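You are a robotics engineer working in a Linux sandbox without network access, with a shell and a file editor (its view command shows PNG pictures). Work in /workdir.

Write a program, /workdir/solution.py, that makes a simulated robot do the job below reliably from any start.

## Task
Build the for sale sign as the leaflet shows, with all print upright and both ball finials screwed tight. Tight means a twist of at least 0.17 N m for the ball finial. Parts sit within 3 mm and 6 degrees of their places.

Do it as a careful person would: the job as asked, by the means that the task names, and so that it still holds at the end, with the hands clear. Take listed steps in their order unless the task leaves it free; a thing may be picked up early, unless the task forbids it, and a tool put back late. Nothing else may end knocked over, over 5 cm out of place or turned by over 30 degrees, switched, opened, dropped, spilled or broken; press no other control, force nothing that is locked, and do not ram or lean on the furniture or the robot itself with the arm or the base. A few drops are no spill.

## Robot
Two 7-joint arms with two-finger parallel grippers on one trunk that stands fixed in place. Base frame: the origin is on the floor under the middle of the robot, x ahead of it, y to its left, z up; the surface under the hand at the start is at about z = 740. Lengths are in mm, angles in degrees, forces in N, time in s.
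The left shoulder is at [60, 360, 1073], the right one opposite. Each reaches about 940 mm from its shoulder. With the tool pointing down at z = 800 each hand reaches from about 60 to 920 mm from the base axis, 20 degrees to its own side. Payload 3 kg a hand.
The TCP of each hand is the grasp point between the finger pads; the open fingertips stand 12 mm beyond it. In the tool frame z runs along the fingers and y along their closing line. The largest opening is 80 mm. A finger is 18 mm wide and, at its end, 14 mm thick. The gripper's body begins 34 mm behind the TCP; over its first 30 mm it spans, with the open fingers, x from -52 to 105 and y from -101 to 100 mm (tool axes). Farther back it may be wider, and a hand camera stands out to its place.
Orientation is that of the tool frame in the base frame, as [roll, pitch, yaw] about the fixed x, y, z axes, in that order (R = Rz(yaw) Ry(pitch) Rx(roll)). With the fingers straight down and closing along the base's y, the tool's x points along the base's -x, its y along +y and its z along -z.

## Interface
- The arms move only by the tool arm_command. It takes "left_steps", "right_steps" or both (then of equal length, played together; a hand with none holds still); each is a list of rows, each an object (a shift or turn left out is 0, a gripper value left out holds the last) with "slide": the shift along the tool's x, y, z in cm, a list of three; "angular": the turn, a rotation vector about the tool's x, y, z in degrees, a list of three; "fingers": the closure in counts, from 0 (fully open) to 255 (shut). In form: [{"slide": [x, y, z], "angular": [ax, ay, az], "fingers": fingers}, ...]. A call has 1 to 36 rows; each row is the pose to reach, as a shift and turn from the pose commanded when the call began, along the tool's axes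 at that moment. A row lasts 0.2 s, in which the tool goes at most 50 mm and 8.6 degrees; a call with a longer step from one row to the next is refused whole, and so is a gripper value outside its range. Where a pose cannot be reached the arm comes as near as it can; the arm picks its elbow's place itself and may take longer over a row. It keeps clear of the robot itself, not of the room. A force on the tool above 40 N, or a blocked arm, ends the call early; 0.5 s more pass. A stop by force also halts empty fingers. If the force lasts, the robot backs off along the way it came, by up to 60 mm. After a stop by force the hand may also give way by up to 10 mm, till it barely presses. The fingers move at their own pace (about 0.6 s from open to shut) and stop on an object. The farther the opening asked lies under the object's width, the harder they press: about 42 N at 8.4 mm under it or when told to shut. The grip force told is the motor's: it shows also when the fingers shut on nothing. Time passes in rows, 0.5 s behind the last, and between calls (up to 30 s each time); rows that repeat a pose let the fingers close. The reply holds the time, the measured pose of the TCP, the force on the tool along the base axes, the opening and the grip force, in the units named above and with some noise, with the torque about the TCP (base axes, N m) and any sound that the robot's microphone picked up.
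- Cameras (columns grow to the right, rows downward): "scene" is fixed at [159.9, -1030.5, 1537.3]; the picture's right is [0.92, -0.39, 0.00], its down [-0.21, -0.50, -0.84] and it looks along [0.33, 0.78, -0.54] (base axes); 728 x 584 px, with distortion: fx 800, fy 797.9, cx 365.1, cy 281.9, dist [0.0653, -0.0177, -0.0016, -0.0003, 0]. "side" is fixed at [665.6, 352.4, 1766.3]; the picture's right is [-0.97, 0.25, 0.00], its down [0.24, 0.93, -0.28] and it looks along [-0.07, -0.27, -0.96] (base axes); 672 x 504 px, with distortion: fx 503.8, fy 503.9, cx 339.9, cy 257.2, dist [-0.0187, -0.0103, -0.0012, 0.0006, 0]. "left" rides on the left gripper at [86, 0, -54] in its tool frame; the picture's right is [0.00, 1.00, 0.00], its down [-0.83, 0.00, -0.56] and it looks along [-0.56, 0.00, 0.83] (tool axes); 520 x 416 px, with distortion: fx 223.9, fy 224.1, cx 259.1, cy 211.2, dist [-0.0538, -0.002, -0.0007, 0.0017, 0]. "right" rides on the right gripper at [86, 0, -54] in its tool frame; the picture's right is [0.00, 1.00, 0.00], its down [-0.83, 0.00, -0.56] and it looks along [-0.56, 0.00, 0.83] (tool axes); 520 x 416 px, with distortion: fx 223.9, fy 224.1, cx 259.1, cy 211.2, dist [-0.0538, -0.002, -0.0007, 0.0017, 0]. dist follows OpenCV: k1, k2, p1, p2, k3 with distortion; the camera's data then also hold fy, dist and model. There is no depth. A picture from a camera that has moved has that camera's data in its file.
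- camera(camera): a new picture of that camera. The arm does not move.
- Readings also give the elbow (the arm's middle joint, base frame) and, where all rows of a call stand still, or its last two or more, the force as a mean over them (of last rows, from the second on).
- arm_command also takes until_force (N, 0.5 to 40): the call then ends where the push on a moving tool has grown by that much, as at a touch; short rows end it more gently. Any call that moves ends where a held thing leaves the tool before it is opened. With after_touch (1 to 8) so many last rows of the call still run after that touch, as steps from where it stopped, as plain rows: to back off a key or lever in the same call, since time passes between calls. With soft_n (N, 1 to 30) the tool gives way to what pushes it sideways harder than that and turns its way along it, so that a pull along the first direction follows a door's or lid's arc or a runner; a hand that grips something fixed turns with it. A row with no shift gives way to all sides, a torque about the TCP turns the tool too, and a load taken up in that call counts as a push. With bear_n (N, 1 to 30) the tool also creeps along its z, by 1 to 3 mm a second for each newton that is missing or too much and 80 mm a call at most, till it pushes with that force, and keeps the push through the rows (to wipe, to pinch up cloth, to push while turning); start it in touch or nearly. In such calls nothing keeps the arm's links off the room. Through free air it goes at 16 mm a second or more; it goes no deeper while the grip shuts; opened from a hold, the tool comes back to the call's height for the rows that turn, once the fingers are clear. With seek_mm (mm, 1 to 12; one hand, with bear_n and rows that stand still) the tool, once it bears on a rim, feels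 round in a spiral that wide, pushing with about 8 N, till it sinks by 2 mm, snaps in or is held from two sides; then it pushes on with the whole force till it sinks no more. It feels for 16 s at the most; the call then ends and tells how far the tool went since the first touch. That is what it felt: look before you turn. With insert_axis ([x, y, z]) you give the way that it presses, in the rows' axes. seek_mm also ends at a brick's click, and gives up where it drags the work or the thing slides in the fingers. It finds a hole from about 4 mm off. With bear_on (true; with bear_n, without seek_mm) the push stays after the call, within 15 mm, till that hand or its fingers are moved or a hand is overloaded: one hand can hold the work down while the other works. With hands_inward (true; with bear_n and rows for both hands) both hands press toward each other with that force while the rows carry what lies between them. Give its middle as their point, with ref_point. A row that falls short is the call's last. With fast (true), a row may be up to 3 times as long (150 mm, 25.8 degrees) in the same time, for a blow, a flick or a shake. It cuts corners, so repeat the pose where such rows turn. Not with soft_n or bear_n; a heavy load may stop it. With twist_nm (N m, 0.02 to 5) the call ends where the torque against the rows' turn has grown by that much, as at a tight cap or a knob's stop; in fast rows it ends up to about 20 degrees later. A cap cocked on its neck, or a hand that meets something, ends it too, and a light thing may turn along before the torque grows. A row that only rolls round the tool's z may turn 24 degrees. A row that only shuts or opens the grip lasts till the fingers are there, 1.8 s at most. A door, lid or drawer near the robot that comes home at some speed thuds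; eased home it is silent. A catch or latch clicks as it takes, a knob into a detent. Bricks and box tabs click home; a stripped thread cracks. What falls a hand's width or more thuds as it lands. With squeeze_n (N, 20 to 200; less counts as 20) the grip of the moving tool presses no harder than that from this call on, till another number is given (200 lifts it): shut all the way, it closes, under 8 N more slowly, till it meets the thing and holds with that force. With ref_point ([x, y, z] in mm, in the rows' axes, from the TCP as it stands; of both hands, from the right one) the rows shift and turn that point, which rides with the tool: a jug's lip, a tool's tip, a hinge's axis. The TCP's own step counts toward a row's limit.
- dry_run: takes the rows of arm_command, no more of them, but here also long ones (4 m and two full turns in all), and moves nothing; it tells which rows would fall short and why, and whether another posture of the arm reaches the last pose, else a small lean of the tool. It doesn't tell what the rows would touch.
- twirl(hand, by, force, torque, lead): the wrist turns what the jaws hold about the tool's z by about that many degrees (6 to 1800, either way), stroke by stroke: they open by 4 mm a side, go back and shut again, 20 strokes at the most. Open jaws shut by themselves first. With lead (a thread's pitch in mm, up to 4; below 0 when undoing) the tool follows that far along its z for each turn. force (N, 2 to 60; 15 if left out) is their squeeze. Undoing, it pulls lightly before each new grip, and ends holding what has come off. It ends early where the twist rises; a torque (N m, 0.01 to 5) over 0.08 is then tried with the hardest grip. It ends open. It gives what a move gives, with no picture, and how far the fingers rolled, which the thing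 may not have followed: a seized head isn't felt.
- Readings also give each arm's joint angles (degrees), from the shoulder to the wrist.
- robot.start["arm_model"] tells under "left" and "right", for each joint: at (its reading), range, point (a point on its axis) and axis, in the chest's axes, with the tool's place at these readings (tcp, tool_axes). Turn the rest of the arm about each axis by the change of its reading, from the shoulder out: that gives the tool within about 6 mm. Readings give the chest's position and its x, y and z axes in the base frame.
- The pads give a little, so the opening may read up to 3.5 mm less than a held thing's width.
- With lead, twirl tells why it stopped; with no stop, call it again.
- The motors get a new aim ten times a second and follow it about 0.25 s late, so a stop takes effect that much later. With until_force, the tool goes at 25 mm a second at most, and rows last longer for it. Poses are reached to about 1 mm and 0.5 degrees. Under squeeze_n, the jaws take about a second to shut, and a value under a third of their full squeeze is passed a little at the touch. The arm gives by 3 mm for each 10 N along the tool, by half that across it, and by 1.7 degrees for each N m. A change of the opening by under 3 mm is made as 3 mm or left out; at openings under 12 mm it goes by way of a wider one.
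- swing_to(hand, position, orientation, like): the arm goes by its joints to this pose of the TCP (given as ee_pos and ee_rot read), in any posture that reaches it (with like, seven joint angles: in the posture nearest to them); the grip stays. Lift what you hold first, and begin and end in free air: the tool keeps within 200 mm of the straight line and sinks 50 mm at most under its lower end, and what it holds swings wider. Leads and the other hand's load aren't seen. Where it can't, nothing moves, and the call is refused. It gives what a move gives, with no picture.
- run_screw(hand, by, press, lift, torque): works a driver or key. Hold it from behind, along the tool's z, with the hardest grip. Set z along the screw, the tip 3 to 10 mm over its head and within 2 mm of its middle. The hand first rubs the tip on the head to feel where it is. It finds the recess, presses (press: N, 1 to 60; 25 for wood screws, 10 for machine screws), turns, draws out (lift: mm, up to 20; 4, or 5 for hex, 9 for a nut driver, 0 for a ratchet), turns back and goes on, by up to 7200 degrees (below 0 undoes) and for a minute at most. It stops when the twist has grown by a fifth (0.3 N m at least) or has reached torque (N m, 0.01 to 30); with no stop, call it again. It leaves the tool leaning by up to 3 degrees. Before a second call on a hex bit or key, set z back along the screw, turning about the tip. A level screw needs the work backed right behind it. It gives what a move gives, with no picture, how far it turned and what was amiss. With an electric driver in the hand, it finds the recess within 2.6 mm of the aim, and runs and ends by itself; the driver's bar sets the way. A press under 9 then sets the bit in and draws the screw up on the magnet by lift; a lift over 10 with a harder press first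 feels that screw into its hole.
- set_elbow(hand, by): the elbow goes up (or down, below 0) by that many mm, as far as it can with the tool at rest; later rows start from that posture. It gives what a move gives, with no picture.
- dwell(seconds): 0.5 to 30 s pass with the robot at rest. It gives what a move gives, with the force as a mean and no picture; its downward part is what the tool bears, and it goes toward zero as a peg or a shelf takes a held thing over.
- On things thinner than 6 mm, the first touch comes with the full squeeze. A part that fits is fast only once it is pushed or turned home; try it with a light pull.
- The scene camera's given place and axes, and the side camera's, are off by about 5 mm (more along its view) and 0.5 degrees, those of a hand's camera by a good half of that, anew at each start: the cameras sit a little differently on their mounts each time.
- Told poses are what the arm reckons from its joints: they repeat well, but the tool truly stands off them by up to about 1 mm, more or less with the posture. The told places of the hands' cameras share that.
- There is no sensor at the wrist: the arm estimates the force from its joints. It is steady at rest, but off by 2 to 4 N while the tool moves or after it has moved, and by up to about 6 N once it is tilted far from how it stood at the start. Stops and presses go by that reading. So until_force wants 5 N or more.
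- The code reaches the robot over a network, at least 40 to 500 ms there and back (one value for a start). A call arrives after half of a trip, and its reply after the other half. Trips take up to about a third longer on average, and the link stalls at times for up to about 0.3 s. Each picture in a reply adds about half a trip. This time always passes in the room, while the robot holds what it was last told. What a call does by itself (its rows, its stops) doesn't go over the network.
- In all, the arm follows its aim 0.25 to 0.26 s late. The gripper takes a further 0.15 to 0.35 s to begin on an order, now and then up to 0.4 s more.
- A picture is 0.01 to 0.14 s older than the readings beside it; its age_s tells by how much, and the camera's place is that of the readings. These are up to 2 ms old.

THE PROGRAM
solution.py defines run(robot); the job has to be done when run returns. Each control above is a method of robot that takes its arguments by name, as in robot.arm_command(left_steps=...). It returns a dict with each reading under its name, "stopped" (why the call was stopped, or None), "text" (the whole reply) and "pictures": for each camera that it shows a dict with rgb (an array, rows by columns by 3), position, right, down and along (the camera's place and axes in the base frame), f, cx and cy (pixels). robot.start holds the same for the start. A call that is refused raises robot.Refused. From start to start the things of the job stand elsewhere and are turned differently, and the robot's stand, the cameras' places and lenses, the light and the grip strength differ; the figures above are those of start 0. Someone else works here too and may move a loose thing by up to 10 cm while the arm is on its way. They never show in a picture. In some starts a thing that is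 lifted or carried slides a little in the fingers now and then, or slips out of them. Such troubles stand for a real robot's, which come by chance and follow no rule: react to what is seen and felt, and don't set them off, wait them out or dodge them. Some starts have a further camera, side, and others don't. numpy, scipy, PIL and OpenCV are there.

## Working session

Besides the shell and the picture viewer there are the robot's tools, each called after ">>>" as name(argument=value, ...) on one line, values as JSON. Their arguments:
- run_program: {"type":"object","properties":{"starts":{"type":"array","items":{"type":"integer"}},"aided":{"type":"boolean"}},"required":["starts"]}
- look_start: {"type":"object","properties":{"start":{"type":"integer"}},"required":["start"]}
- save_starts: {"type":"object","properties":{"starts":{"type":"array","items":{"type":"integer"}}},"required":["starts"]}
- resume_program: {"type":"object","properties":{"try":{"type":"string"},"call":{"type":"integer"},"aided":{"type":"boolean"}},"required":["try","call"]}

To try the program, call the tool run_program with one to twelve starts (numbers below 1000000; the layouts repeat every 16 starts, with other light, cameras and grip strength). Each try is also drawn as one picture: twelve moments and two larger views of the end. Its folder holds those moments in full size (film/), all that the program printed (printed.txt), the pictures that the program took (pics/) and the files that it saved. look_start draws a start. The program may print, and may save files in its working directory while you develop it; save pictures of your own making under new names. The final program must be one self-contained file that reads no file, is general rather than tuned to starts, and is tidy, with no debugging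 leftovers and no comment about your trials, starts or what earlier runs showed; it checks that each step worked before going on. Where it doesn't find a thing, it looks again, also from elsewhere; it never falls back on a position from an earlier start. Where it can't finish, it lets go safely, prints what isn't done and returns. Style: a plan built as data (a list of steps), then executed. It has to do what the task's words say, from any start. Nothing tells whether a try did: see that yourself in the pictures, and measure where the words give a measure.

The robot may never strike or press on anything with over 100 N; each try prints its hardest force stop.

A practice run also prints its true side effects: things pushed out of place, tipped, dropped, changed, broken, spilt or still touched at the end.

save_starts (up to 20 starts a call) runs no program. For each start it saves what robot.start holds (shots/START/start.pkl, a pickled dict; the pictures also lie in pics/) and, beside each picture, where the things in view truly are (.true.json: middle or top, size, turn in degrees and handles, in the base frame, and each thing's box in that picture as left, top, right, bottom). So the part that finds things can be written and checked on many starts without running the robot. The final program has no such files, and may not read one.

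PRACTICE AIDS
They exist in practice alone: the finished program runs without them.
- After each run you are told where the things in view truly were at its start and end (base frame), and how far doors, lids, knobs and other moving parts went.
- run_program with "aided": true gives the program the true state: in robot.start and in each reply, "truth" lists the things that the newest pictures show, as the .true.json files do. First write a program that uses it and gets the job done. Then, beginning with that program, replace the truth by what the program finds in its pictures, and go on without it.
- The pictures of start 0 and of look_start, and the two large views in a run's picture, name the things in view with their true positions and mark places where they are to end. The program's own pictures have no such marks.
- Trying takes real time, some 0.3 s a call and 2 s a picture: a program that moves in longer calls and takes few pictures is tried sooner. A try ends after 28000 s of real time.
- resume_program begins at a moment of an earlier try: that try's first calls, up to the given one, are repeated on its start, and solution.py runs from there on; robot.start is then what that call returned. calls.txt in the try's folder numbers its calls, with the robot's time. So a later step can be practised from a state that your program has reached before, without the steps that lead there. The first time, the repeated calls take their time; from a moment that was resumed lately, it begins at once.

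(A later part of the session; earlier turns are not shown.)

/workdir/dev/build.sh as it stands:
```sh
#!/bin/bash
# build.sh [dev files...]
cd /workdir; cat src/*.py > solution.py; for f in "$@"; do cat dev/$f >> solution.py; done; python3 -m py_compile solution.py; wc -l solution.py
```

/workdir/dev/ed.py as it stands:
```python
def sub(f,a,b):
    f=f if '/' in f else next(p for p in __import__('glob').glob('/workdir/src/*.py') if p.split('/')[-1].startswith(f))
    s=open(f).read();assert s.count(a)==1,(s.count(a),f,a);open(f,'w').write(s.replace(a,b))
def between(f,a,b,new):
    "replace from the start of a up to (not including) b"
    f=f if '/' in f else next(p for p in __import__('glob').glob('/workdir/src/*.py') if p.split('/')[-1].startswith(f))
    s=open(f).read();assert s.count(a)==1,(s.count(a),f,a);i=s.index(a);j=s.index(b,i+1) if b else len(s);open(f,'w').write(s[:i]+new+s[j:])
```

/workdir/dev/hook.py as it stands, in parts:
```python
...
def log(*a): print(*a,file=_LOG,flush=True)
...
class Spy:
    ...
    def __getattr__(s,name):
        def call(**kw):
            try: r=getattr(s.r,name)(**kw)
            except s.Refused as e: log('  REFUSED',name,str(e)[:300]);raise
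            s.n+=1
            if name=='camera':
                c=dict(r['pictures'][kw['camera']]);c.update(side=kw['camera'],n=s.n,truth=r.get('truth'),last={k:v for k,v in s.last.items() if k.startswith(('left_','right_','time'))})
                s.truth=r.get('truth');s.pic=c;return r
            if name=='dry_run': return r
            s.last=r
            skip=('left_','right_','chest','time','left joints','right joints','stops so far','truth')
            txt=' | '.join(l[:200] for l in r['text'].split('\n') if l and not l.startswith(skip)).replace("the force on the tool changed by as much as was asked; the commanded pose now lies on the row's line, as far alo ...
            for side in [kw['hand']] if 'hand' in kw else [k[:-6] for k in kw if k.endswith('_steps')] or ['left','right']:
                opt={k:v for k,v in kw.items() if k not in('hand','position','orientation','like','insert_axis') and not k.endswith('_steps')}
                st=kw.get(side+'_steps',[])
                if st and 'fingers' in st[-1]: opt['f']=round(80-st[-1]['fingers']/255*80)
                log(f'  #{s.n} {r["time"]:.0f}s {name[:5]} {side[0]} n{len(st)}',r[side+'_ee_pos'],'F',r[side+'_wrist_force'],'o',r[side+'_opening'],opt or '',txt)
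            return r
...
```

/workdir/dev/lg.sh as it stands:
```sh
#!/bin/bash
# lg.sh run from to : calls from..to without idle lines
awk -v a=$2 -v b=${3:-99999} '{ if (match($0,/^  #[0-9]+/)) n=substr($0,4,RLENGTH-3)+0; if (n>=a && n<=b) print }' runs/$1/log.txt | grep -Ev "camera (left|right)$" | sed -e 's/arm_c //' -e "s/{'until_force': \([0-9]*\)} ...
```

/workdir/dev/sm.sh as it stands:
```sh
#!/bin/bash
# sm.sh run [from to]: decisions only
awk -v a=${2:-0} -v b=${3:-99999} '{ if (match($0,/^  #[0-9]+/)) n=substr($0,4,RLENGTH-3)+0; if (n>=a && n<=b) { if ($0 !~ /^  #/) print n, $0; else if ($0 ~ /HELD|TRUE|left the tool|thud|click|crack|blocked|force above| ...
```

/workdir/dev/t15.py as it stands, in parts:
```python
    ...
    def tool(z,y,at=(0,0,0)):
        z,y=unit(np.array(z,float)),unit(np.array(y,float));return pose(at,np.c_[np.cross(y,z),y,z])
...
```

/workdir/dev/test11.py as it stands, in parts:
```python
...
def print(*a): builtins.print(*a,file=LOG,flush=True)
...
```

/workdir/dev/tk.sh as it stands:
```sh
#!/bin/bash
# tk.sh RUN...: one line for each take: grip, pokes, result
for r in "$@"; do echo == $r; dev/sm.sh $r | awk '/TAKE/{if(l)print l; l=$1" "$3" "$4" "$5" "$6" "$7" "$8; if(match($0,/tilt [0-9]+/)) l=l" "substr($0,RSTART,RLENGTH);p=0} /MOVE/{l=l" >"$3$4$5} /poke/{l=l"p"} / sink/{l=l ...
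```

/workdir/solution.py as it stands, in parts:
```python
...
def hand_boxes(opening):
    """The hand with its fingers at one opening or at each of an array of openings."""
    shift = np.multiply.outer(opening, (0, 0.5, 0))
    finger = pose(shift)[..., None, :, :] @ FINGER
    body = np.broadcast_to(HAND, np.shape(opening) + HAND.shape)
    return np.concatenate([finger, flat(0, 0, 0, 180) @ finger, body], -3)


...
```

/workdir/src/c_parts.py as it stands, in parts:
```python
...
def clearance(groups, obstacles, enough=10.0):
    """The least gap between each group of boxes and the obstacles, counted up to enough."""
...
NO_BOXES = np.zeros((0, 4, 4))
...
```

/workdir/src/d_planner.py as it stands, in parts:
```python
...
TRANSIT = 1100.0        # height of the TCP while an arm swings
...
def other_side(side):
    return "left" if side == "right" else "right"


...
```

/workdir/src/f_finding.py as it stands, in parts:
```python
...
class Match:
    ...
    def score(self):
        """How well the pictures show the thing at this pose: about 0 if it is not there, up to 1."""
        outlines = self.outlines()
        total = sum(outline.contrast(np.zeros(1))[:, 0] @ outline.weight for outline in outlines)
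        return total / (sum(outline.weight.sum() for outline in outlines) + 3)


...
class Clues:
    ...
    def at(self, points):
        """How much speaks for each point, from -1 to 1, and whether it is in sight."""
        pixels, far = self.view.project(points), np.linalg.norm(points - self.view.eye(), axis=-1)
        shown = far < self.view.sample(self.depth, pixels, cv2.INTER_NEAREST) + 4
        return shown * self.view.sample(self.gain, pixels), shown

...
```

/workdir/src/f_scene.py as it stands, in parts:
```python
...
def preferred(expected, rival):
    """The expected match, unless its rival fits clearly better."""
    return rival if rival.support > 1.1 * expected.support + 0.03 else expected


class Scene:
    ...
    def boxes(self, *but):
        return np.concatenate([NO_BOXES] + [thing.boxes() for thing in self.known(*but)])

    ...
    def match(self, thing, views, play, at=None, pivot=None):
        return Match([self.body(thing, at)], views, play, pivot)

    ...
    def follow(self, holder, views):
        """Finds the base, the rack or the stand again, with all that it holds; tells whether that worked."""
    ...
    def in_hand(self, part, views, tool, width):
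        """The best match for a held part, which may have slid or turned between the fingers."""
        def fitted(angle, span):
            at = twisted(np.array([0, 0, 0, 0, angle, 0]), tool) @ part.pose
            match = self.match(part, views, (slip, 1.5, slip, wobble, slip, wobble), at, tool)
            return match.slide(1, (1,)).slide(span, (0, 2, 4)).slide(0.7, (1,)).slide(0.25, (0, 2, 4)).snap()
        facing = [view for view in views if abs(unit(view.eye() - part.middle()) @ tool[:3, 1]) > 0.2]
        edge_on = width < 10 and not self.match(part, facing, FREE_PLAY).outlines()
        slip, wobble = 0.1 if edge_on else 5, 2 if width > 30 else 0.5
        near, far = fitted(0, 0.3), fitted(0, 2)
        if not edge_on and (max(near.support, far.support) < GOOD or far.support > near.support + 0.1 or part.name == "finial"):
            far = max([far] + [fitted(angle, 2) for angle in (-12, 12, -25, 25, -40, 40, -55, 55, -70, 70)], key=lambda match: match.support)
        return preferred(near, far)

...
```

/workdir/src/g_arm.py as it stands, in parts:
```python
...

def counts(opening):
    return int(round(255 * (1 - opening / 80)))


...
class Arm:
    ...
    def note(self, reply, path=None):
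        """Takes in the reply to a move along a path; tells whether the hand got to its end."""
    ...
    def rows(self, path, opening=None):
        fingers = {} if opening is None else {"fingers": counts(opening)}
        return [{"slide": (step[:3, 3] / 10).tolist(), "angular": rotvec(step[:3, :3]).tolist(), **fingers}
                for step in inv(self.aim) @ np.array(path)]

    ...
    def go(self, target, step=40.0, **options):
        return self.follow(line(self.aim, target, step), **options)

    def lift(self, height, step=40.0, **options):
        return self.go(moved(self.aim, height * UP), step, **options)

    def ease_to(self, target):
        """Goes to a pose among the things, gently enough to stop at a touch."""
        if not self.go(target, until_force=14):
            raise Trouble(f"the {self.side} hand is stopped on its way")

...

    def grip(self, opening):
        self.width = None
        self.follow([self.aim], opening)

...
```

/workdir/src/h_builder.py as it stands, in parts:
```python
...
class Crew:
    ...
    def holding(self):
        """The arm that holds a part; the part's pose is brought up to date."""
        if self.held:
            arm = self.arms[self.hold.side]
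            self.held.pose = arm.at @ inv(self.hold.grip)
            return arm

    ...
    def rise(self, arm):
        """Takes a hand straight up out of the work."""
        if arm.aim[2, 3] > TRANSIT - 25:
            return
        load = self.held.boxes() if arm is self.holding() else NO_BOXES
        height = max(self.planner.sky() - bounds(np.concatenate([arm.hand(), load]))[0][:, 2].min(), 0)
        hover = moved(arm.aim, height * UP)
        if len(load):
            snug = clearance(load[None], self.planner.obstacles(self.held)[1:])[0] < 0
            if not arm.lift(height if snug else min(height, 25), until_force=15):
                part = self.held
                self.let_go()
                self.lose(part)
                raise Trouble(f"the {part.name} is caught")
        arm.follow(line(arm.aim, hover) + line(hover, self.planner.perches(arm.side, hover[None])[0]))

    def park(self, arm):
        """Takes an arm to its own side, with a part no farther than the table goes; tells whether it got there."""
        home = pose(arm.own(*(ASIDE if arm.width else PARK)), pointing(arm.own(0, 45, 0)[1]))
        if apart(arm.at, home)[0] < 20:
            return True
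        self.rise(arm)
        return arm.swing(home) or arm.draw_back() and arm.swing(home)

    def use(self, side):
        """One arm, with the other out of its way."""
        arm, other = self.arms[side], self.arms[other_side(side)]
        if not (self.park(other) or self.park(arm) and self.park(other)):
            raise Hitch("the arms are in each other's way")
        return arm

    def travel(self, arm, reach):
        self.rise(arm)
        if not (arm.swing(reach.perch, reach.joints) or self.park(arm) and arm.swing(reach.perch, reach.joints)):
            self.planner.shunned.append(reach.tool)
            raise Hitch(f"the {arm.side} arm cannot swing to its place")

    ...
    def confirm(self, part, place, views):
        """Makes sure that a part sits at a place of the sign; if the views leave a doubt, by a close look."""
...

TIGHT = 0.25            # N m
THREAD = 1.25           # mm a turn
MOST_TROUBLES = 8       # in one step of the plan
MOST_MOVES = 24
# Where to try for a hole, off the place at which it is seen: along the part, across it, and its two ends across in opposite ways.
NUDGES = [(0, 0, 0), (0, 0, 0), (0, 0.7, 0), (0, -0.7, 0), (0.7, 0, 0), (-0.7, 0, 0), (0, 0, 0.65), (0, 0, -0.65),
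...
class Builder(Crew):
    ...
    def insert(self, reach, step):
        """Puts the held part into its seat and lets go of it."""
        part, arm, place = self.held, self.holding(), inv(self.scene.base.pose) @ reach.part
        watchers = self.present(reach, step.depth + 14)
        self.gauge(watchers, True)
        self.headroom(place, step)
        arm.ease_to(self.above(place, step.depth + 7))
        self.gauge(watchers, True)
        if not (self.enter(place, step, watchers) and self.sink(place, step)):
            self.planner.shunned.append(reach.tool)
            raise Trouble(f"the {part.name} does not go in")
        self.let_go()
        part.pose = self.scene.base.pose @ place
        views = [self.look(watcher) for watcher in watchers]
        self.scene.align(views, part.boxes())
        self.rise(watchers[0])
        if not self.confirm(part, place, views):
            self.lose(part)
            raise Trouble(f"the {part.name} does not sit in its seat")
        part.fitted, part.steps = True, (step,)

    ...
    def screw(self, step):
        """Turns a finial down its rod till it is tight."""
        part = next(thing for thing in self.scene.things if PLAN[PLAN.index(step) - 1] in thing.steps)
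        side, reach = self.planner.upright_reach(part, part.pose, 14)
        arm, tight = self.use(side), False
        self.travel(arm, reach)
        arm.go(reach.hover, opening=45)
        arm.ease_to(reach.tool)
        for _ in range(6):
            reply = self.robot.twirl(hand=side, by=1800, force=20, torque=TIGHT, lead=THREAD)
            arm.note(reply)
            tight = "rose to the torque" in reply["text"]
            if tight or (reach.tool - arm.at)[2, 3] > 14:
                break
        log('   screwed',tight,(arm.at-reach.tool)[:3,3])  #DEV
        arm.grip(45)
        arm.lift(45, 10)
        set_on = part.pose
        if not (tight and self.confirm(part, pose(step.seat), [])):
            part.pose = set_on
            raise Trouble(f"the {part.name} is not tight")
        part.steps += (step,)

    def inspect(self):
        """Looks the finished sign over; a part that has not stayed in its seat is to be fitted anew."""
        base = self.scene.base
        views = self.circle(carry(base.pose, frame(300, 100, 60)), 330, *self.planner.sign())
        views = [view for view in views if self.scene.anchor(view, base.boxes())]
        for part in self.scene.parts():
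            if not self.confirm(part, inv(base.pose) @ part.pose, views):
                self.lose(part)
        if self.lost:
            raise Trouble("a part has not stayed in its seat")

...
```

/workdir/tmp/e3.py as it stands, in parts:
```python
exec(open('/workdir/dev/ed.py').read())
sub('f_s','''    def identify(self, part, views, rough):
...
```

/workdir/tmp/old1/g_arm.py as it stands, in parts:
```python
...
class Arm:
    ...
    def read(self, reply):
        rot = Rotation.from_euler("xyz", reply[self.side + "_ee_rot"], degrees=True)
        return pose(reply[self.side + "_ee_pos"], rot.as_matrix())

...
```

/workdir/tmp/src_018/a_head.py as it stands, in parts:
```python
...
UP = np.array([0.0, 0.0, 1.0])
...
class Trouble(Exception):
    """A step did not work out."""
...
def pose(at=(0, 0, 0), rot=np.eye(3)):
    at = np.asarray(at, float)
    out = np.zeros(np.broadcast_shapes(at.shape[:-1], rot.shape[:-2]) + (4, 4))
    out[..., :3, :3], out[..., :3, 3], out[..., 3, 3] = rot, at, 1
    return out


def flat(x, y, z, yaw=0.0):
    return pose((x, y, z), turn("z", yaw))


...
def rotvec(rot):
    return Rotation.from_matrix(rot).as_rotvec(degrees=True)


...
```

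```bash
cd /workdir && cat > tmp/e4.py <<'EOF'
exec(open('/workdir/dev/ed.py').read())
sub('f_s','''    return rival if rival.support > 1.1 * expected.support + 0.03 else expected
''','''    better = rival.support > 1.1 * expected.support + 0.03 and rival.score() > 0.85 * expected.score()
    return rival if better else expected
''')
sub('f_s','''            far = max([far] + [fitted(angle, 2) for angle in (-12, 12, -25, 25, -40, 40, -55, 55, -70, 70)], key=lambda match: match.support)
''','''            turned = [fitted(angle, 2) for angle in (-12, 12, -25, 25, -40, 40, -55, 55, -70, 70)]
            far = max([far] + turned, key=lambda match: match.support * match.score())
''')
sub('h_','''        load = self.held.boxes() if arm is self.holding() else NO_BOXES
''','''        other, way = self.arms[other_side(arm.side)], pose(np.linspace(0, TRANSIT - arm.at[2, 3], 6)[:, None, None] * UP) @ arm.boxes()
        if other.at[2, 3] > arm.at[2, 3] and not other.width and clearance(way, other.boxes(), 30.0).min() < 25:
            self.park(other)
        load = self.held.boxes() if arm is self.holding() else NO_BOXES
''')
sub('h_','''        self.rise(watchers[0])
        if not self.confirm''','''        self.park(watchers[0])
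        if not self.confirm''')
sub('h_','''TIGHT = 0.25            # N m
THREAD = 1.25           # mm a turn
''','''SNUG, TIGHT = 0.12, 0.18    # N m
''')
between('h_','''        arm, tight = self.use(side), False''','''    def inspect''','''        arm, set_on = self.use(side), part.pose
        self.travel(arm, reach)
        arm.go(reach.hover, opening=45)
        arm.ease_to(reach.tool)
        snug = any(arm.twirl(1800, SNUG) for _ in range(4) if arm.at[2, 3] > reach.tool[2, 3] - 14)
        log('   screwed',snug,(arm.at-reach.tool)[:3,3])  #DEV
        if snug:
            if not any(arm.twirl(120, TIGHT) for _ in range(3)):
                print(f"The fingers slip on the {part.name} before its twist is felt to reach {TIGHT} N m.")
            for _ in range(2):
                arm.wring(pose(arm.at[:3, 3], reach.tool[:3, :3]))
        arm.grip(45)
        arm.lift(45, 10)
        if not (snug and self.confirm(part, pose(step.seat), [])):
            part.pose = set_on
            raise Trouble(f"the {part.name} does not go down its rod")
        part.steps += (step,)

''')
sub('g_','''    def grip(self, opening):
''','''    def twirl(self, by, torque):
        """Screws down what lies between the fingers; tells whether its twist has risen to a torque."""
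        reply = self.robot.twirl(hand=self.side, by=by, force=20, torque=torque, lead=THREAD)
        self.note(reply)
        return "rose to the torque" in reply["text"]

    def wring(self, start):
        """Gives a screwed-down part a last brisk stroke from a pose. The pads slip on it before the thread takes harm."""
        self.go(start, opening=45)
        self.follow([self.aim], 0, squeeze_n=30)
        self.follow([self.aim @ flat(0, 0, 0, angle) for angle in (23, 46, 69, 92)])
        self.follow([self.aim], 45, squeeze_n=200)

    def grip(self, opening):
''')
sub('g_','''def counts(opening):''','''THREAD = 1.25           # mm a turn


def counts(opening):''')
sub('g_','''(step[:3, 3] / 10).tolist(), "angular": rotvec(step[:3, :3]).tolist()''','''(step[:3, 3] / 10).round(4).tolist(), "angular": rotvec(step[:3, :3]).round(4).tolist()''')
sub('/workdir/dev/hook.py',"'o',r[side+'_opening'],opt","'o',r[side+'_opening'],f'g{r[side+\"_gripper_force\"]:.0f}'*(r[side+'_gripper_force']>3),opt")
EOF
python3 tmp/e4.py; dev/build.sh hook.py; grep -n "THREAD" src/*.py | head; grep -h "twirl" runs/018_start7[238]/log.txt | sed 's/.*lead.: 1.25}//' | cut -c1-130 | sort | uniq -c | sort -rn | head
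```

```text
2568 solution.py
src/g_arm.py:5:THREAD = 1.25           # mm a turn
src/g_arm.py:87:        reply = self.robot.twirl(hand=self.side, by=by, force=20, torque=torque, lead=THREAD)
      6  fingers rolled: 900.0 | strokes: 6
      4  fingers rolled: 1060.0 | strokes: 7
      2  fingers rolled: 890.0 | strokes: 6
      2  fingers rolled: 720.0 | strokes: 7
      2  fingers rolled: 1070.0 | strokes: 7
      1  fingers rolled: 910.0 | strokes: 6
      1  fingers rolled: 880.0 | strokes: 6
      1  fingers rolled: 841.0 | strokes: 7 | stopped: the twist at the wrist rose to the torque asked for
      1  fingers rolled: 770.0 | strokes: 6
      1  fingers rolled: 740.0 | strokes: 7
```

```bash
cd /workdir && sed -i 's/arm.twirl(1800, SNUG) for _ in range(4)/arm.twirl(1800, SNUG) for _ in range(6)/' src/h_builder.py && dev/build.sh hook.py && cp solution.py tmp/sol_026.py && python3 - <<'EOF'
exec(open('/workdir/dev/ld.py').read())
a=pose(np.linspace(0,100,6)[:,None,None]*UP)@hand_boxes(80);print(a.shape,clearance(a,hand_boxes(80),30.0))
EOF
```

```text
2568 solution.py
(6, 14, 4, 4) [-73. -58. -59. -69. -49. -49.]
```

>>> run_program(starts=[79,80,81,82,83,84,90], aided=true)

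```text
start 79: the program ran to its end; ended at 1653 s after 668 calls; force stops 0; side effects: none; picture: runs/026_start79/film.png
truly, at the start (base frame, mm): sign base middle [696.0, -101.0, 827.0], turned -87.0 degrees; phone strip middle [802.0, 181.0, 762.0], turned -92.0 degrees; for sale panel middle [862.0, 179.0, 792.0], turned -92.0 degrees; open house plate middle [742.0, 183.0, 765.0], turned -92.0 degrees; green feature tile middle [680.0, 125.0, 769.0], turned -92.0 degrees; teal feature tile middle [684.0, 245.0, 769.0], turned -92.0 degrees; orange feature tile middle [682.0, 185.0, 769.0], turned -92.0 degrees; grooved post middle [811.0, -318.0, 816.0], turned -92.0 degrees; grooved post middle [807.0, -438.0, 816.0], turned -92.0 degrees; top rail middle [528.0, 31.0, 747.0], turned 89.0 degrees; card holder middle [693.0, -466.0, 757.0], turned 107.0 degrees; business card pack middle [487.0, -278.0, 765.0], turned 10.0 degrees; desk pen middle [809.0, -378.0, 806.0], turned -92.0 degrees; ball finial middle [612.0, -425.0, 752.0], turned -5.0 degrees; ball finial middle [580.0, -112.0, 752.0], turned -40.0 degrees; post holder middle [809.0, -378.0, 754.0], turned -92.0 degrees
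truly, at the end (base frame, mm): sign base middle [696.0, -101.0, 827.0], turned -87.0 degrees; phone strip middle [736.0, -100.0, 780.0], turned -87.0 degrees; for sale panel middle [736.0, -100.0, 842.0], turned -87.0 degrees; open house plate middle [736.0, -100.0, 913.0], turned -87.0 degrees; green feature tile middle [650.0, 24.0, 775.0], turned -87.0 degrees; teal feature tile middle [652.0, -26.0, 775.0], turned -88.0 degrees; orange feature tile middle [654.0, -75.0, 775.0], turned -87.0 degrees; grooved post middle [740.0, -188.0, 822.0], turned -88.0 degrees; grooved post middle [731.0, -11.0, 822.0], turned 93.0 degrees; top rail middle [736.0, -99.0, 896.0], turned 93.0 degrees; card holder middle [659.0, -161.0, 773.0], turned -87.0 degrees; business card pack middle [659.0, -161.0, 786.0], turned -87.0 degrees; desk pen middle [662.0, -241.0, 804.0], turned -42.0 degrees; ball finial middle [740.0, -187.0, 922.0], turned -98.0 degrees; ball finial middle [731.0, -11.0, 922.0], turned -129.0 degrees; fan blade middle [580.0, -638.0, 766.0], turned 90.0 degrees

start 80: the program ran to its end; ended at 2441 s after 830 calls; force stops 0; side effects: none; picture: runs/026_start80/film.png
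truly, at the start (base frame, mm): sign base middle [638.0, -2.0, 827.0], turned -90.0 degrees; phone strip middle [718.0, 334.0, 762.0], turned -91.0 degrees; for sale panel middle [778.0, 333.0, 792.0], turned -91.0 degrees; open house plate middle [658.0, 335.0, 765.0], turned -91.0 degrees; green feature tile middle [597.0, 276.0, 769.0], turned -91.0 degrees; teal feature tile middle [599.0, 396.0, 769.0], turned -91.0 degrees; orange feature tile middle [598.0, 336.0, 769.0], turned -91.0 degrees; grooved post middle [776.0, -229.0, 816.0], turned -94.0 degrees; grooved post middle [768.0, -349.0, 816.0], turned -94.0 degrees; top rail middle [509.0, 93.0, 747.0], turned -81.0 degrees; card holder middle [777.0, -78.0, 757.0], turned 16.0 degrees; business card pack middle [642.0, -411.0, 765.0], turned -8.0 degrees; desk pen middle [772.0, -289.0, 806.0], turned -94.0 degrees; ball finial middle [499.0, -234.0, 752.0], turned 45.0 degrees; ball finial middle [765.0, -173.0, 752.0], turned 178.0 degrees; post holder middle [772.0, -289.0, 754.0], turned -94.0 degrees
truly, at the end (base frame, mm): sign base middle [638.0, -4.0, 827.0], turned -90.0 degrees; phone strip middle [677.0, -3.0, 780.0], turned -90.0 degrees; for sale panel middle [677.0, -4.0, 842.0], turned 90.0 degrees; open house plate middle [678.0, -3.0, 913.0], turned -90.0 degrees; green feature tile middle [598.0, 125.0, 775.0], turned -90.0 degrees; teal feature tile middle [598.0, 74.0, 775.0], turned -90.0 degrees; orange feature tile middle [598.0, 24.0, 775.0], turned -90.0 degrees; grooved post middle [677.0, -92.0, 822.0], turned -89.0 degrees; grooved post middle [678.0, 84.0, 822.0], turned -91.0 degrees; top rail middle [678.0, -4.0, 896.0], turned -90.0 degrees; card holder middle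 [598.0, -62.0, 773.0], turned 90.0 degrees; business card pack middle [597.0, -61.0, 786.0], turned -90.0 degrees; desk pen middle [597.0, -141.0, 804.0], turned -120.0 degrees; ball finial middle [678.0, -92.0, 922.0], turned -56.0 degrees; ball finial middle [678.0, 84.0, 922.0], turned -135.0 degrees; fan blade middle [530.0, -538.0, 766.0], turned 90.0 degrees

start 81: the program ran to its end; ended at 2286 s after 920 calls; force stops 0; side effects: none; picture: runs/026_start81/film.png
truly, at the start (base frame, mm): sign base middle [735.0, -86.0, 827.0], turned -91.0 degrees; phone strip middle [812.0, 299.0, 762.0], turned -66.0 degrees; for sale panel middle [867.0, 323.0, 792.0], turned -66.0 degrees; open house plate middle [758.0, 274.0, 765.0], turned -66.0 degrees; green feature tile middle [728.0, 194.0, 769.0], turned -66.0 degrees; teal feature tile middle [678.0, 303.0, 769.0], turned -66.0 degrees; orange feature tile middle [703.0, 249.0, 769.0], turned -66.0 degrees; grooved post middle [811.0, -302.0, 816.0], turned -95.0 degrees; grooved post middle [799.0, -421.0, 816.0], turned -95.0 degrees; top rail middle [533.0, 148.0, 747.0], turned 89.0 degrees; card holder middle [618.0, -179.0, 757.0], turned -111.0 degrees; business card pack middle [448.0, -336.0, 765.0], turned 69.0 degrees; desk pen middle [805.0, -361.0, 806.0], turned -95.0 degrees; ball finial middle [835.0, -120.0, 752.0], turned 100.0 degrees; ball finial middle [496.0, -255.0, 752.0], turned -146.0 degrees; slotted panel holder middle [785.0, 286.0, 750.0], turned -66.0 degrees
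truly, at the end (base frame, mm): sign base middle [644.0, -142.0, 827.0], turned -92.0 degrees; phone strip middle [684.0, -143.0, 780.0], turned -92.0 degrees; for sale panel middle [684.0, -144.0, 842.0], turned -92.0 degrees; open house plate middle [685.0, -144.0, 913.0], turned -92.0 degrees; green feature tile middle [609.0, -13.0, 775.0], turned -92.0 degrees; teal feature tile middle [607.0, -63.0, 775.0], turned -92.0 degrees; orange feature tile middle [606.0, -113.0, 775.0], turned -92.0 degrees; grooved post middle [681.0, -232.0, 822.0], turned 88.0 degrees; grooved post middle [688.0, -56.0, 822.0], turned 87.0 degrees; top rail middle [685.0, -144.0, 896.0], turned 88.0 degrees; card holder middle [602.0, -199.0, 773.0], turned -92.0 degrees; business card pack middle [603.0, -199.0, 786.0], turned -92.0 degrees; desk pen middle [599.0, -278.0, 804.0], turned 177.0 degrees; ball finial middle [681.0, -232.0, 922.0], turned 169.0 degrees; ball finial middle [688.0, -56.0, 922.0], turned 75.0 degrees; fan blade middle [630.0, -588.0, 766.0], turned 90.0 degrees

start 82: the program ran to its end; ended at 1759 s after 596 calls; force stops 0; side effects: none; picture: runs/026_start82/film.png
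truly, at the start (base frame, mm): sign base middle [622.0, -79.0, 827.0], turned -91.0 degrees; phone strip middle [708.0, 208.0, 762.0], turned -97.0 degrees; for sale panel middle [767.0, 201.0, 792.0], turned -97.0 degrees; open house plate middle [648.0, 216.0, 765.0], turned -97.0 degrees; green feature tile middle [581.0, 164.0, 769.0], turned -97.0 degrees; teal feature tile middle [596.0, 283.0, 769.0], turned -97.0 degrees; orange feature tile middle [589.0, 223.0, 769.0], turned -97.0 degrees; grooved post middle [737.0, -290.0, 816.0], turned -82.0 degrees; grooved post middle [754.0, -409.0, 816.0], turned -82.0 degrees; top rail middle [450.0, -85.0, 747.0], turned -94.0 degrees; card holder middle [453.0, -296.0, 757.0], turned 108.0 degrees; business card pack middle [752.0, 6.0, 765.0], turned -132.0 degrees; desk pen middle [746.0, -350.0, 806.0], turned -82.0 degrees; ball finial middle [351.0, -347.0, 752.0], turned -130.0 degrees; ball finial middle [567.0, -443.0, 752.0], turned -134.0 degrees; slotted panel holder middle [678.0, 212.0, 750.0], turned -97.0 degrees
truly, at the end (base frame, mm): sign base middle [621.0, -78.0, 827.0], turned -90.0 degrees; phone strip middle [661.0, -78.0, 780.0], turned -91.0 degrees; for sale panel middle [661.0, -78.0, 842.0], turned -90.0 degrees; open house plate middle [648.0, 216.0, 765.0], turned -97.0 degrees; green feature tile middle [581.0, 164.0, 769.0], turned -97.0 degrees; teal feature tile middle [596.0, 283.0, 769.0], turned -97.0 degrees; orange feature tile middle [589.0, 223.0, 769.0], turned -97.0 degrees; grooved post middle [662.0, 10.0, 822.0], turned -90.0 degrees; grooved post middle [661.0, -166.0, 822.0], turned -91.0 degrees; top rail middle [661.0, -79.0, 896.0], turned -90.0 degrees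; card holder middle [453.0, -296.0, 757.0], turned 108.0 degrees; business card pack middle [431.0, 150.0, 765.0], turned 180.0 degrees; desk pen middle [746.0, -350.0, 806.0], turned -82.0 degrees; ball finial middle [662.0, 10.0, 930.0], turned -72.0 degrees; ball finial middle [661.0, -166.0, 922.0], turned 99.0 degrees; fan blade middle [530.0, -638.0, 766.0], turned 90.0 degrees
Stopped: not found: finial. Not done: fit finial, screw finial, fit plate, fit orange tile, fit teal tile, fit green tile, fit holder, fit pack, fit pen.

start 83: the program ran to its end; ended at 2097 s after 830 calls; force stops 0; side effects: none; picture: runs/026_start83/film.png
truly, at the start (base frame, mm): sign base middle [513.0, -31.0, 827.0], turned 118.0 degrees; phone strip middle [717.0, 278.0, 762.0], turned -104.0 degrees; for sale panel middle [775.0, 263.0, 792.0], turned -104.0 degrees; open house plate middle [659.0, 293.0, 765.0], turned -104.0 degrees; green feature tile middle [586.0, 250.0, 769.0], turned -104.0 degrees; teal feature tile middle [616.0, 366.0, 769.0], turned -104.0 degrees; orange feature tile middle [601.0, 308.0, 769.0], turned -104.0 degrees; grooved post middle [834.0, -263.0, 816.0], turned -113.0 degrees; grooved post middle [788.0, -374.0, 816.0], turned -113.0 degrees; top rail middle [775.0, -52.0, 747.0], turned 89.0 degrees; card holder middle [541.0, -323.0, 757.0], turned 68.0 degrees; business card pack middle [696.0, -12.0, 765.0], turned 108.0 degrees; desk pen middle [811.0, -319.0, 806.0], turned -113.0 degrees; ball finial middle [608.0, -375.0, 752.0], turned 114.0 degrees; ball finial middle [706.0, -258.0, 752.0], turned -55.0 degrees; slotted panel holder middle [688.0, 285.0, 750.0], turned -104.0 degrees
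truly, at the end (base frame, mm): sign base middle [512.0, -32.0, 827.0], turned 118.0 degrees; phone strip middle [476.0, -50.0, 780.0], turned -63.0 degrees; for sale panel middle [476.0, -50.0, 842.0], turned -63.0 degrees; open house plate middle [476.0, -50.0, 913.0], turned -62.0 degrees; green feature tile middle [607.0, -127.0, 775.0], turned -62.0 degrees; teal feature tile middle [584.0, -83.0, 775.0], turned -62.0 degrees; orange feature tile middle [560.0, -38.0, 775.0], turned 118.0 degrees; grooved post middle [517.0, -128.0, 822.0], turned 118.0 degrees; grooved post middle [436.0, 28.0, 822.0], turned -62.0 degrees; top rail middle [476.0, -50.0, 896.0], turned 118.0 degrees; card holder middle [521.0, 38.0, 773.0], turned 118.0 degrees; business card pack middle [521.0, 39.0, 786.0], turned -63.0 degrees; desk pen middle [484.0, 109.0, 804.0], turned 130.0 degrees; ball finial middle [436.0, 28.0, 922.0], turned 15.0 degrees; ball finial middle [517.0, -128.0, 922.0], turned 11.0 degrees; fan blade middle [530.0, -538.0, 766.0], turned 90.0 degrees

start 84: the program ran to its end; ended at 2399 s after 814 calls; force stops 0; side effects: none; picture: runs/026_start84/film.png
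truly, at the start (base frame, mm): sign base middle [578.0, -13.0, 827.0], turned -171.0 degrees; phone strip middle [766.0, 286.0, 762.0], turned -88.0 degrees; for sale panel middle [826.0, 288.0, 792.0], turned -88.0 degrees; open house plate middle [707.0, 284.0, 765.0], turned -88.0 degrees; green feature tile middle [649.0, 222.0, 769.0], turned -88.0 degrees; teal feature tile middle [644.0, 342.0, 769.0], turned -88.0 degrees; orange feature tile middle [647.0, 282.0, 769.0], turned -88.0 degrees; grooved post middle [771.0, -180.0, 816.0], turned -78.0 degrees; grooved post middle [797.0, -297.0, 816.0], turned -78.0 degrees; top rail middle [560.0, -241.0, 747.0], turned -76.0 degrees; card holder middle [870.0, 32.0, 757.0], turned -118.0 degrees; business card pack middle [574.0, -461.0, 765.0], turned 82.0 degrees; desk pen middle [784.0, -238.0, 806.0], turned -78.0 degrees; ball finial middle [848.0, -424.0, 752.0], turned -137.0 degrees; ball finial middle [652.0, -249.0, 752.0], turned 37.0 degrees; post holder middle [784.0, -239.0, 754.0], turned -78.0 degrees
truly, at the end (base frame, mm): sign base middle [576.0, -15.0, 827.0], turned -157.0 degrees; phone strip middle [592.0, -52.0, 780.0], turned 23.0 degrees; for sale panel middle [592.0, -52.0, 842.0], turned 23.0 degrees; open house plate middle [592.0, -52.0, 913.0], turned -157.0 degrees; green feature tile middle [678.0, 72.0, 775.0], turned 23.0 degrees; teal feature tile middle [632.0, 53.0, 775.0], turned -157.0 degrees; orange feature tile middle [586.0, 32.0, 775.0], turned 23.0 degrees; grooved post middle [511.0, -86.0, 822.0], turned 23.0 degrees; grooved post middle [673.0, -18.0, 822.0], turned 23.0 degrees; top rail middle [592.0, -51.0, 896.0], turned 23.0 degrees; card holder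 middle [507.0, -1.0, 773.0], turned -157.0 degrees; business card pack middle [507.0, -1.0, 786.0], turned -157.0 degrees; desk pen middle [433.0, -32.0, 804.0], turned -143.0 degrees; ball finial middle [673.0, -17.0, 922.0], turned -159.0 degrees; ball finial middle [511.0, -86.0, 922.0], turned -22.0 degrees; fan blade middle [630.0, -588.0, 766.0], turned 90.0 degrees

start 90: the program ran to its end; ended at 3670 s after 1466 calls; force stops 1, the hardest at 40 N; side effects: none; picture: runs/026_start90/film.png
truly, at the start (base frame, mm): sign base middle [713.0, -117.0, 827.0], turned -90.0 degrees; phone strip middle [801.0, 204.0, 762.0], turned -93.0 degrees; for sale panel middle [861.0, 201.0, 792.0], turned -93.0 degrees; open house plate middle [741.0, 207.0, 765.0], turned -93.0 degrees; green feature tile middle [678.0, 150.0, 769.0], turned -93.0 degrees; teal feature tile middle [685.0, 270.0, 769.0], turned -93.0 degrees; orange feature tile middle [682.0, 210.0, 769.0], turned -93.0 degrees; grooved post middle [845.0, -339.0, 816.0], turned -84.0 degrees; grooved post middle [859.0, -458.0, 816.0], turned -84.0 degrees; top rail middle [532.0, 74.0, 747.0], turned 126.0 degrees; card holder middle [653.0, -337.0, 757.0], turned 157.0 degrees; business card pack middle [762.0, -374.0, 765.0], turned 112.0 degrees; desk pen middle [852.0, -398.0, 806.0], turned -84.0 degrees; ball finial middle [898.0, -95.0, 752.0], turned -40.0 degrees; ball finial middle [837.0, -225.0, 752.0], turned 151.0 degrees; slotted panel holder middle [771.0, 205.0, 750.0], turned -93.0 degrees
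truly, at the end (base frame, mm): sign base middle [565.0, -121.0, 827.0], turned -91.0 degrees; phone strip middle [605.0, -121.0, 780.0], turned -91.0 degrees; for sale panel middle [606.0, -122.0, 842.0], turned -91.0 degrees; open house plate middle [606.0, -122.0, 913.0], turned -91.0 degrees; green feature tile middle [527.0, 8.0, 775.0], turned -91.0 degrees; teal feature tile middle [527.0, -42.0, 775.0], turned 89.0 degrees; orange feature tile middle [526.0, -93.0, 775.0], turned -90.0 degrees; grooved post middle [605.0, -210.0, 822.0], turned 89.0 degrees; grooved post middle [607.0, -34.0, 822.0], turned 89.0 degrees; top rail middle [606.0, -122.0, 896.0], turned -91.0 degrees; card holder middle [525.0, -178.0, 773.0], turned -90.0 degrees; business card pack middle [525.0, -179.0, 786.0], turned 89.0 degrees; desk pen middle [676.0, -268.0, 746.0], turned 44.0 degrees; ball finial middle [604.0, -210.0, 922.0], turned -13.0 degrees; ball finial middle [606.0, -34.0, 922.0], turned -131.0 degrees; fan blade middle [630.0, -588.0, 766.0], turned 90.0 degrees
Stopped: no arm has a way to bring the pen. Not done: fit pen.
```

```bash
cd /workdir; dev/tk.sh 026_start82 | tail -5; n=$(dev/sm.sh 026_start82 | grep "TAKE finial" | tail -1 | cut -d' ' -f1); X="anchor|lookout|REFUSED|follow" W=170 dev/sm.sh 026_start82 $n 9999 | head -50
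```

```text
268 panel left 0 w 4.0 [0. tilt 0 >seat00p s0.5 ok?
303 rail left 1 w 26.0 [0. tilt 0 >seat00p s1.2 ok?
342 finial right 8 w 24.0 [-3.5 tilt 30 !348
389 finial right 9 w 24.0 [-3.5 tilt 38 >seat252pp s1.1 ok? ok? ok?
457 finial left 36 w 39.0 [-3.5 tilt 0 >hand3262 >seat360ppp !509 >seat360 !513
457 TAKE finial left 36 w 39.0 [-3.5 3.5 19.5] z [0.7 -0.7 0. ] tilt 0
463 sighted [0. -0.5] -1.4 s 0.64 0.78 bar 0.53
469 MOVE ('hand', 32, 62, (([0., 0., 12.]), ([-0.6, 0.6, -0.5]), (24.0)))
 #473 camera right HELD finial tool[-0.5 1.2 0.6] dz -0.0 dtilt 2 dyaw 0.0
 #474 camera left HELD finial tool[1.4 0.4 -0.1] dz -0.0 dtilt 2 dyaw 0.0
474 gauge [1.3 -0.3 -0.1] [-2.7 -0.6 -0.8] s 0.67 0.87 0.74
483 MOVE ('seat', 3, 60, None)
 #492 camera left HELD finial tool[0.1 1.1 0.6] dz -0.1 dtilt 1 dyaw 0.0
 #493 camera right HELD finial tool[0.4 0.7 0.9] dz -0.1 dtilt 1 dyaw 0.0
493 gauge [1.2 0.1 -0.5] [0. 0.5 0. ] s 0.7 0.9 0.8
 #495 camera left HELD finial tool[-0.1 0. 1.8] dz -1.6 dtilt 2 dyaw 0.0
 #496 camera right HELD finial tool[-1.1 0.5 1.3] dz -1.6 dtilt 2 dyaw 0.0
496 gauge [0. 0. -0.6] [-0. -1.2 0. ] s 0.66 0.87 0.7
500 poke [0. 0.] 0.0 foot [-0.1 -0.4 -1. ] -0.9
 #502 camera left TRUE post [-2.7 1.4 -0.5] dtilt -0 dyaw 1 HELD finial tool[0.2 -0.3 2.2] dz -2.1 dtilt -0 dyaw 0.0
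 #503 camera right HELD finial tool[-1.6 0.2 1.6] dz -2.1 dtilt -0 dyaw 0.0
503 gauge [-0.3 0.1 0.4] [-0. 0.9 -0. ] s 0.69 0.92 0.78
503 poke [0. 0.] 0.0 foot [-0. -0.4 -1.8] -1.5
506 poke [0. 0.] 0.0 foot [-0.9 -1.2 8.2] 8.2
 #508 camera left TRUE post [1.2 0.2 -0.5] dtilt -0 dyaw -0 HELD finial tool[0.2 -3.9 10.9] dz -11.5 dtilt -1 dyaw 0.0
 #509 camera right HELD finial tool[-9.7 0.3 6.3] dz -11.5 dtilt -1 dyaw 0.0
509 gauge [-8.5 0.1 4.4] [0. 0.1 0. ] s 0.63 0.87 0.66
509 HITCH the finial has slid between the fingers
509 MOVE ('seat', 3, 60, None)
513 TROUBLE the finial is caught
 #518 camera right TRUE finial [0.8 176.1 7.5] dtilt -0 dyaw 0 TRUE finial [-0.2 0.1 -0.5] dtilt -0 dyaw 0
 #520 camera right TRUE finial [0.8 176.1 7.5] dtilt -0 dyaw 0 TRUE finial [-0.2 0.1 -0.5] dtilt -0 dyaw 0
 #522 camera right TRUE finial [0.8 176.1 7.5] dtilt -0 dyaw 0 TRUE finial [-0.2 0.1 -0.5] dtilt -0 dyaw 0
 #524 camera right TRUE finial [0.8 176.1 7.5] dtilt -0 dyaw 0 TRUE finial [-0.2 0.1 -0.5] dtilt -0 dyaw 0
 #526 camera right TRUE finial [0.8 176.1 7.5] dtilt -0 dyaw 0 TRUE finial [-0.2 0.1 -0.5] dtilt -0 dyaw 0
 #528 camera right TRUE finial [0.8 176.1 7.5] dtilt -0 dyaw 0 TRUE finial [-0.2 0.1 -0.5] dtilt -0 dyaw 0
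 #532 camera left TRUE finial [0.8 176.1 7.5] dtilt -0 dyaw 0 TRUE finial [-0.2 0.1 -0.5] dtilt -0 dyaw 0
 #534 camera left TRUE finial [0.8 176.1 7.5] dtilt -0 dyaw 0 TRUE finial [-0.2 0.1 -0.5] dtilt -0 dyaw 0
 #536 camera left TRUE finial [0.8 176.1 7.5] dtilt -0 dyaw 0 TRUE finial [-0.2 0.1 -0.5] dtilt -0 dyaw 0
 #538 camera left TRUE finial [0.8 176.1 7.5] dtilt -0 dyaw 0 TRUE finial [-0.2 0.1 -0.5] dtilt -0 dyaw 0
 #540 camera left TRUE finial [0.8 176.1 7.5] dtilt -0 dyaw 0 TRUE finial [-0.2 0.1 -0.5] dtilt -0 dyaw 0
 #542 camera left TRUE finial [0.8 176.1 7.5] dtilt -0 dyaw 0 TRUE finial [-0.2 0.1 -0.5] dtilt -0 dyaw 0
542 traces finial [(([662.3, 10.6, 921.6]), -0.11)]
 #546 camera right TRUE finial [0.7 176.2 7.5] dtilt -0 dyaw 0 TRUE finial [-0.3 0.2 -0.5] dtilt -0 dyaw 0
 #548 camera right TRUE finial [0.7 176.2 7.5] dtilt -0 dyaw 0 TRUE finial [-0.3 0.2 -0.5] dtilt -0 dyaw 0
 #550 camera right TRUE finial [0.7 176.2 7.5] dtilt -0 dyaw 0 TRUE finial [-0.3 0.2 -0.5] dtilt -0 dyaw 0
 #552 camera right TRUE finial [0.7 176.2 7.5] dtilt -0 dyaw 0 TRUE finial [-0.3 0.2 -0.5] dtilt -0 dyaw 0
 #554 camera right TRUE finial [0.7 176.2 7.5] dtilt -0 dyaw 0 TRUE finial [-0.3 0.2 -0.5] dtilt -0 dyaw 0
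 #558 camera left TRUE finial [0.7 176.2 7.5] dtilt -0 dyaw 0 TRUE finial [-0.3 0.2 -0.5] dtilt -0 dyaw 0
 #560 camera left TRUE finial [0.7 176.2 7.5] dtilt -0 dyaw 0 TRUE finial [-0.3 0.2 -0.5] dtilt -0 dyaw 0
 #562 camera left TRUE finial [0.7 176.2 7.5] dtilt -0 dyaw 0 TRUE finial [-0.3 0.2 -0.5] dtilt -0 dyaw 0
 #564 camera left TRUE finial [0.7 176.2 7.5] dtilt -0 dyaw 0 TRUE finial [-0.3 0.2 -0.5] dtilt -0 dyaw 0
 #566 camera left TRUE finial [0.7 176.2 7.5] dtilt -0 dyaw 0 TRUE finial [-0.3 0.2 -0.5] dtilt -0 dyaw 0
566 traces finial [(([663.3, 9.6, 921.8]), -0.03)]
 #570 camera right TRUE finial [0.8 176.1 7.5] dtilt -0 dyaw 0 TRUE finial [-0.2 0.1 -0.5] dtilt -0 dyaw 0
```

```bash
cd /workdir && dev/tk.sh 026_start90; dev/sm.sh 026_start90 | grep -E "TROUBLE|HITCH|force|thud" | cut -c1-150
```

```text
== 026_start90
54 rail right 1 w 26.0 [0. tilt 0
173 finial right 5 w 24.0 [-3.5 tilt 38 !188
229 post right 1 w 24.0 [0. tilt 8 >seat08pp !259 ok?
302 post right 1 w 24.0 [0. tilt 15 >seat015pp s7.3 s0.1 ok?
343 strip left 51 w 4.0 [-75. tilt 53 !354
394 strip left 48 w 4.0 [-70. tilt 61 >hand4046 >seat98p s0.2 ok?
449 panel left 15 w 4.0 [10. tilt 30 >seat130p s0.7 ok?
488 rail right 1 w 26.0 [0. tilt 0 >seat00p s0.2 ok?
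527 finial left 7 w 24.0 [-3.5 tilt 45 >seat245pp s-0.2 ok? ok? ok?
595 finial right 37 w 39.0 [3.5 tilt 8 >hand3292 >seat360pp s0.4 ok? ok? ok?
681 plate left 0 w 4.0 [0. tilt 0 >seat00p s-1.5 ok?
717 orange tile left 3 w 42.0 tilt 0 !729
769 orange tile left 3 w 42.0 tilt 1 >seat00p s0.9 ok?
805 teal tile left 7 w 6.0 tilt 45 >seat345p !835 >hand3148 >seat245p s1.0 ok?
883 green tile left 0 w 6.0 tilt 15 >seat015p s8.6 s-1.5 ok?
923 holder right 31 w 24.0 [0. tilt 8 >table308
962 holder right 5 w 24.0 [-44.5 tilt 38 >seat238p s-2.1 ok?
998 pack right 32 w 15.0 [0. tilt 0 >table320
1037 pack right 7 w 15.0 [39.5 tilt 45 >seat345p s-0.4 ok?
1074 pen right 0 w 11.0 [0. tilt 8 >seat08 !1088 !1128 !1169 !1210 !1251 !1292 !1333 !1374 !1415
 #188 442s r n4 [404.7, 5.2, 1004.1] F [-2.0, 0.0, 0.4] o 0.0 g16 heard: thud | stopped in row 3 (right hand): the held thing left the tool; the comma
188 TROUBLE the part has slipped out of the right hand
259 TROUBLE the part has slipped out of the right hand
354 TROUBLE the part has slipped out of the left hand
729 TROUBLE the part has slipped out of the left hand
835 HITCH the hand cannot take the teal tile to its seat
 #1088 2691s swing r n0 [734.4, -326.6, 1125.3] F [-0.5, 1.3, 0.5] o 0.0 g17 heard: thud | stopped (right hand): the held thing left the tool; the com
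1088 TROUBLE the part has slipped out of the right hand
1128 TROUBLE no arm has a way to bring the pen
1169 TROUBLE no arm has a way to bring the pen
1210 TROUBLE no arm has a way to bring the pen
1251 TROUBLE no arm has a way to bring the pen
1292 TROUBLE no arm has a way to bring the pen
1333 TROUBLE no arm has a way to bring the pen
1374 TROUBLE no arm has a way to bring the pen
1415 TROUBLE no arm has a way to bring the pen
```

```bash
cd /workdir && W=230 dev/lg.sh 026_start82 497 513 | grep -v "anchor\|camera"; for r in runs/026*/ runs/018*/ runs/017*/; do dev/sm.sh $(basename $r) | awk '/TAKE/{f=($3=="finial")} f&&/poke/{printf "%s ", $NF} f&&/ sink/{printf "s%s | ",$4}'; done | fold -w 220
```

```text
 #497 1448s r n5 [663, 8, 927.1] F [-1, 0, -1.7] o 23.2 g38 u8 
 #498 1450s r n6 [662, 8, 926.6] F [-0, -0, -1.2] o 23.2 g38 u8 
 #499 1452s r n6 [662, 7, 926.8] F [-1, -1, -1.2] o 23.2 g38 u8 
 #500 1454s r n7 [663, 8, 923.4] F [-1, -0, 0.0] o 23.2 g38 u5 @5: TOUCH
 poke [0. 0.] 0.0 foot [-0.1 -0.4 -1. ] -0.9
 #501 1471s r n2 [660, 10, 923.0] F [-4, -1, -0.6] o 23.2 g38 {'bear_n': 8, 'seek_mm': 2.5} the right tool went since the first touch: [-3, 1, -0.2] | @2: it sank and bears again, or is held from two sides; the commanded pose is n
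 gauge [-0.3 0.1 0.4] [-0. 0.9 -0. ] s 0.69 0.92 0.78
 poke [0. 0.] 0.0 foot [-0. -0.4 -1.8] -1.5
 #504 1475s r n2 [660, 10, 923.3] F [-2, -0, -18.7] o 23.2 g38 
 #505 1477s r n7 [661, 10, 933.0] F [-0, 1, -12.9] o 23.0 g38 u8 
 #506 1480s r n7 [661, 10, 933.0] F [-1, -0, -2.9] o 23.0 g37 u5 @6: TOUCH
 poke [0. 0.] 0.0 foot [-0.9 -1.2 8.2] 8.2
 #507 1484s r n2 [661, 10, 932.9] F [-3, -1, -0.1] o 23.0 g38 {'bear_n': 8, 'seek_mm': 2.5} the right tool went since the first touch: [0, 0, -0.1] | @2: it sank and bears again, or is held from two sides; the commanded pose is no
 gauge [-8.5 0.1 4.4] [0. 0.1 0. ] s 0.63 0.87 0.66
HITCH the finial has slid between the fingers
MOVE ('seat', 3, 60, None)
 #510 1492s swing l n0 [330, 600, 1100.4] F [-0, 0, -0.1] o 80.0 
 #511 1494s r n2 [661, 10, 932.9] F [-1, -1, -4.9] o 23.0 g38 u15 @1: TOUCH
 #512 1495s r n1 [661, 10, 933.1] F [-1, -1, -0.7] o 37.8 {'f': 38} 
 #513 1498s r n2 [662, 11, 983.1] F [-1, -1, -1.5] o 37.8 u20 
TROUBLE the finial is caught
-0.5 -2.9 s0.4 | -2.5 -2.4 s0.2 | -1.2 -3.2 s0.0 | -3.3 -2.6 s0.1 | -4.3 -3.9 s-0.6 | -3.6 -2.9 s0.4 | -3.4 -1.7 s1.1 | -0.9 -1.5 8.2 -0.7 -3.1 s-0.4 | -2.7 -3.4 s-0.5 | -0.7 -2.7 s0.3 | -2.4 -2.6 s0.8 | -3.6 -3.6 s-0.2 
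| -2.9 -2.6 s0.4 | -2.8 -2.7 s0.5 | -3.1 -2.8 s0.4 | -2.3 -2.5 s-0.1 | -3.6 -3.3 s-0.1 | -3.3 -2.7 s0.0 | -3.0 -1.5 -2.2 -1.8 s1.5 | -0.1 -2.6 s0.5 | -2.9 -2.7 s0.2 | -3.0 -3.2 s-0.2 | -3.4 -3.4 s-0.2 | -3.4 -3.2 s-0.0 |
 -2.5 -2.7 s0.7 | -3.8 -3.0 s-0.1 | -3.5 -2.8 s0.3 | -3.1] s0.2 | -2.8] s0.6 | -6.5] s-3.2 | -3.4] s0.1 | -2.3] s1.3 | -3.1] s0.5 | -2.5] s1.0 | -2.2] -0.8] -3.3] s-0.0 | -3.5] s-0.1 | -2.5] s0.8 | 
```

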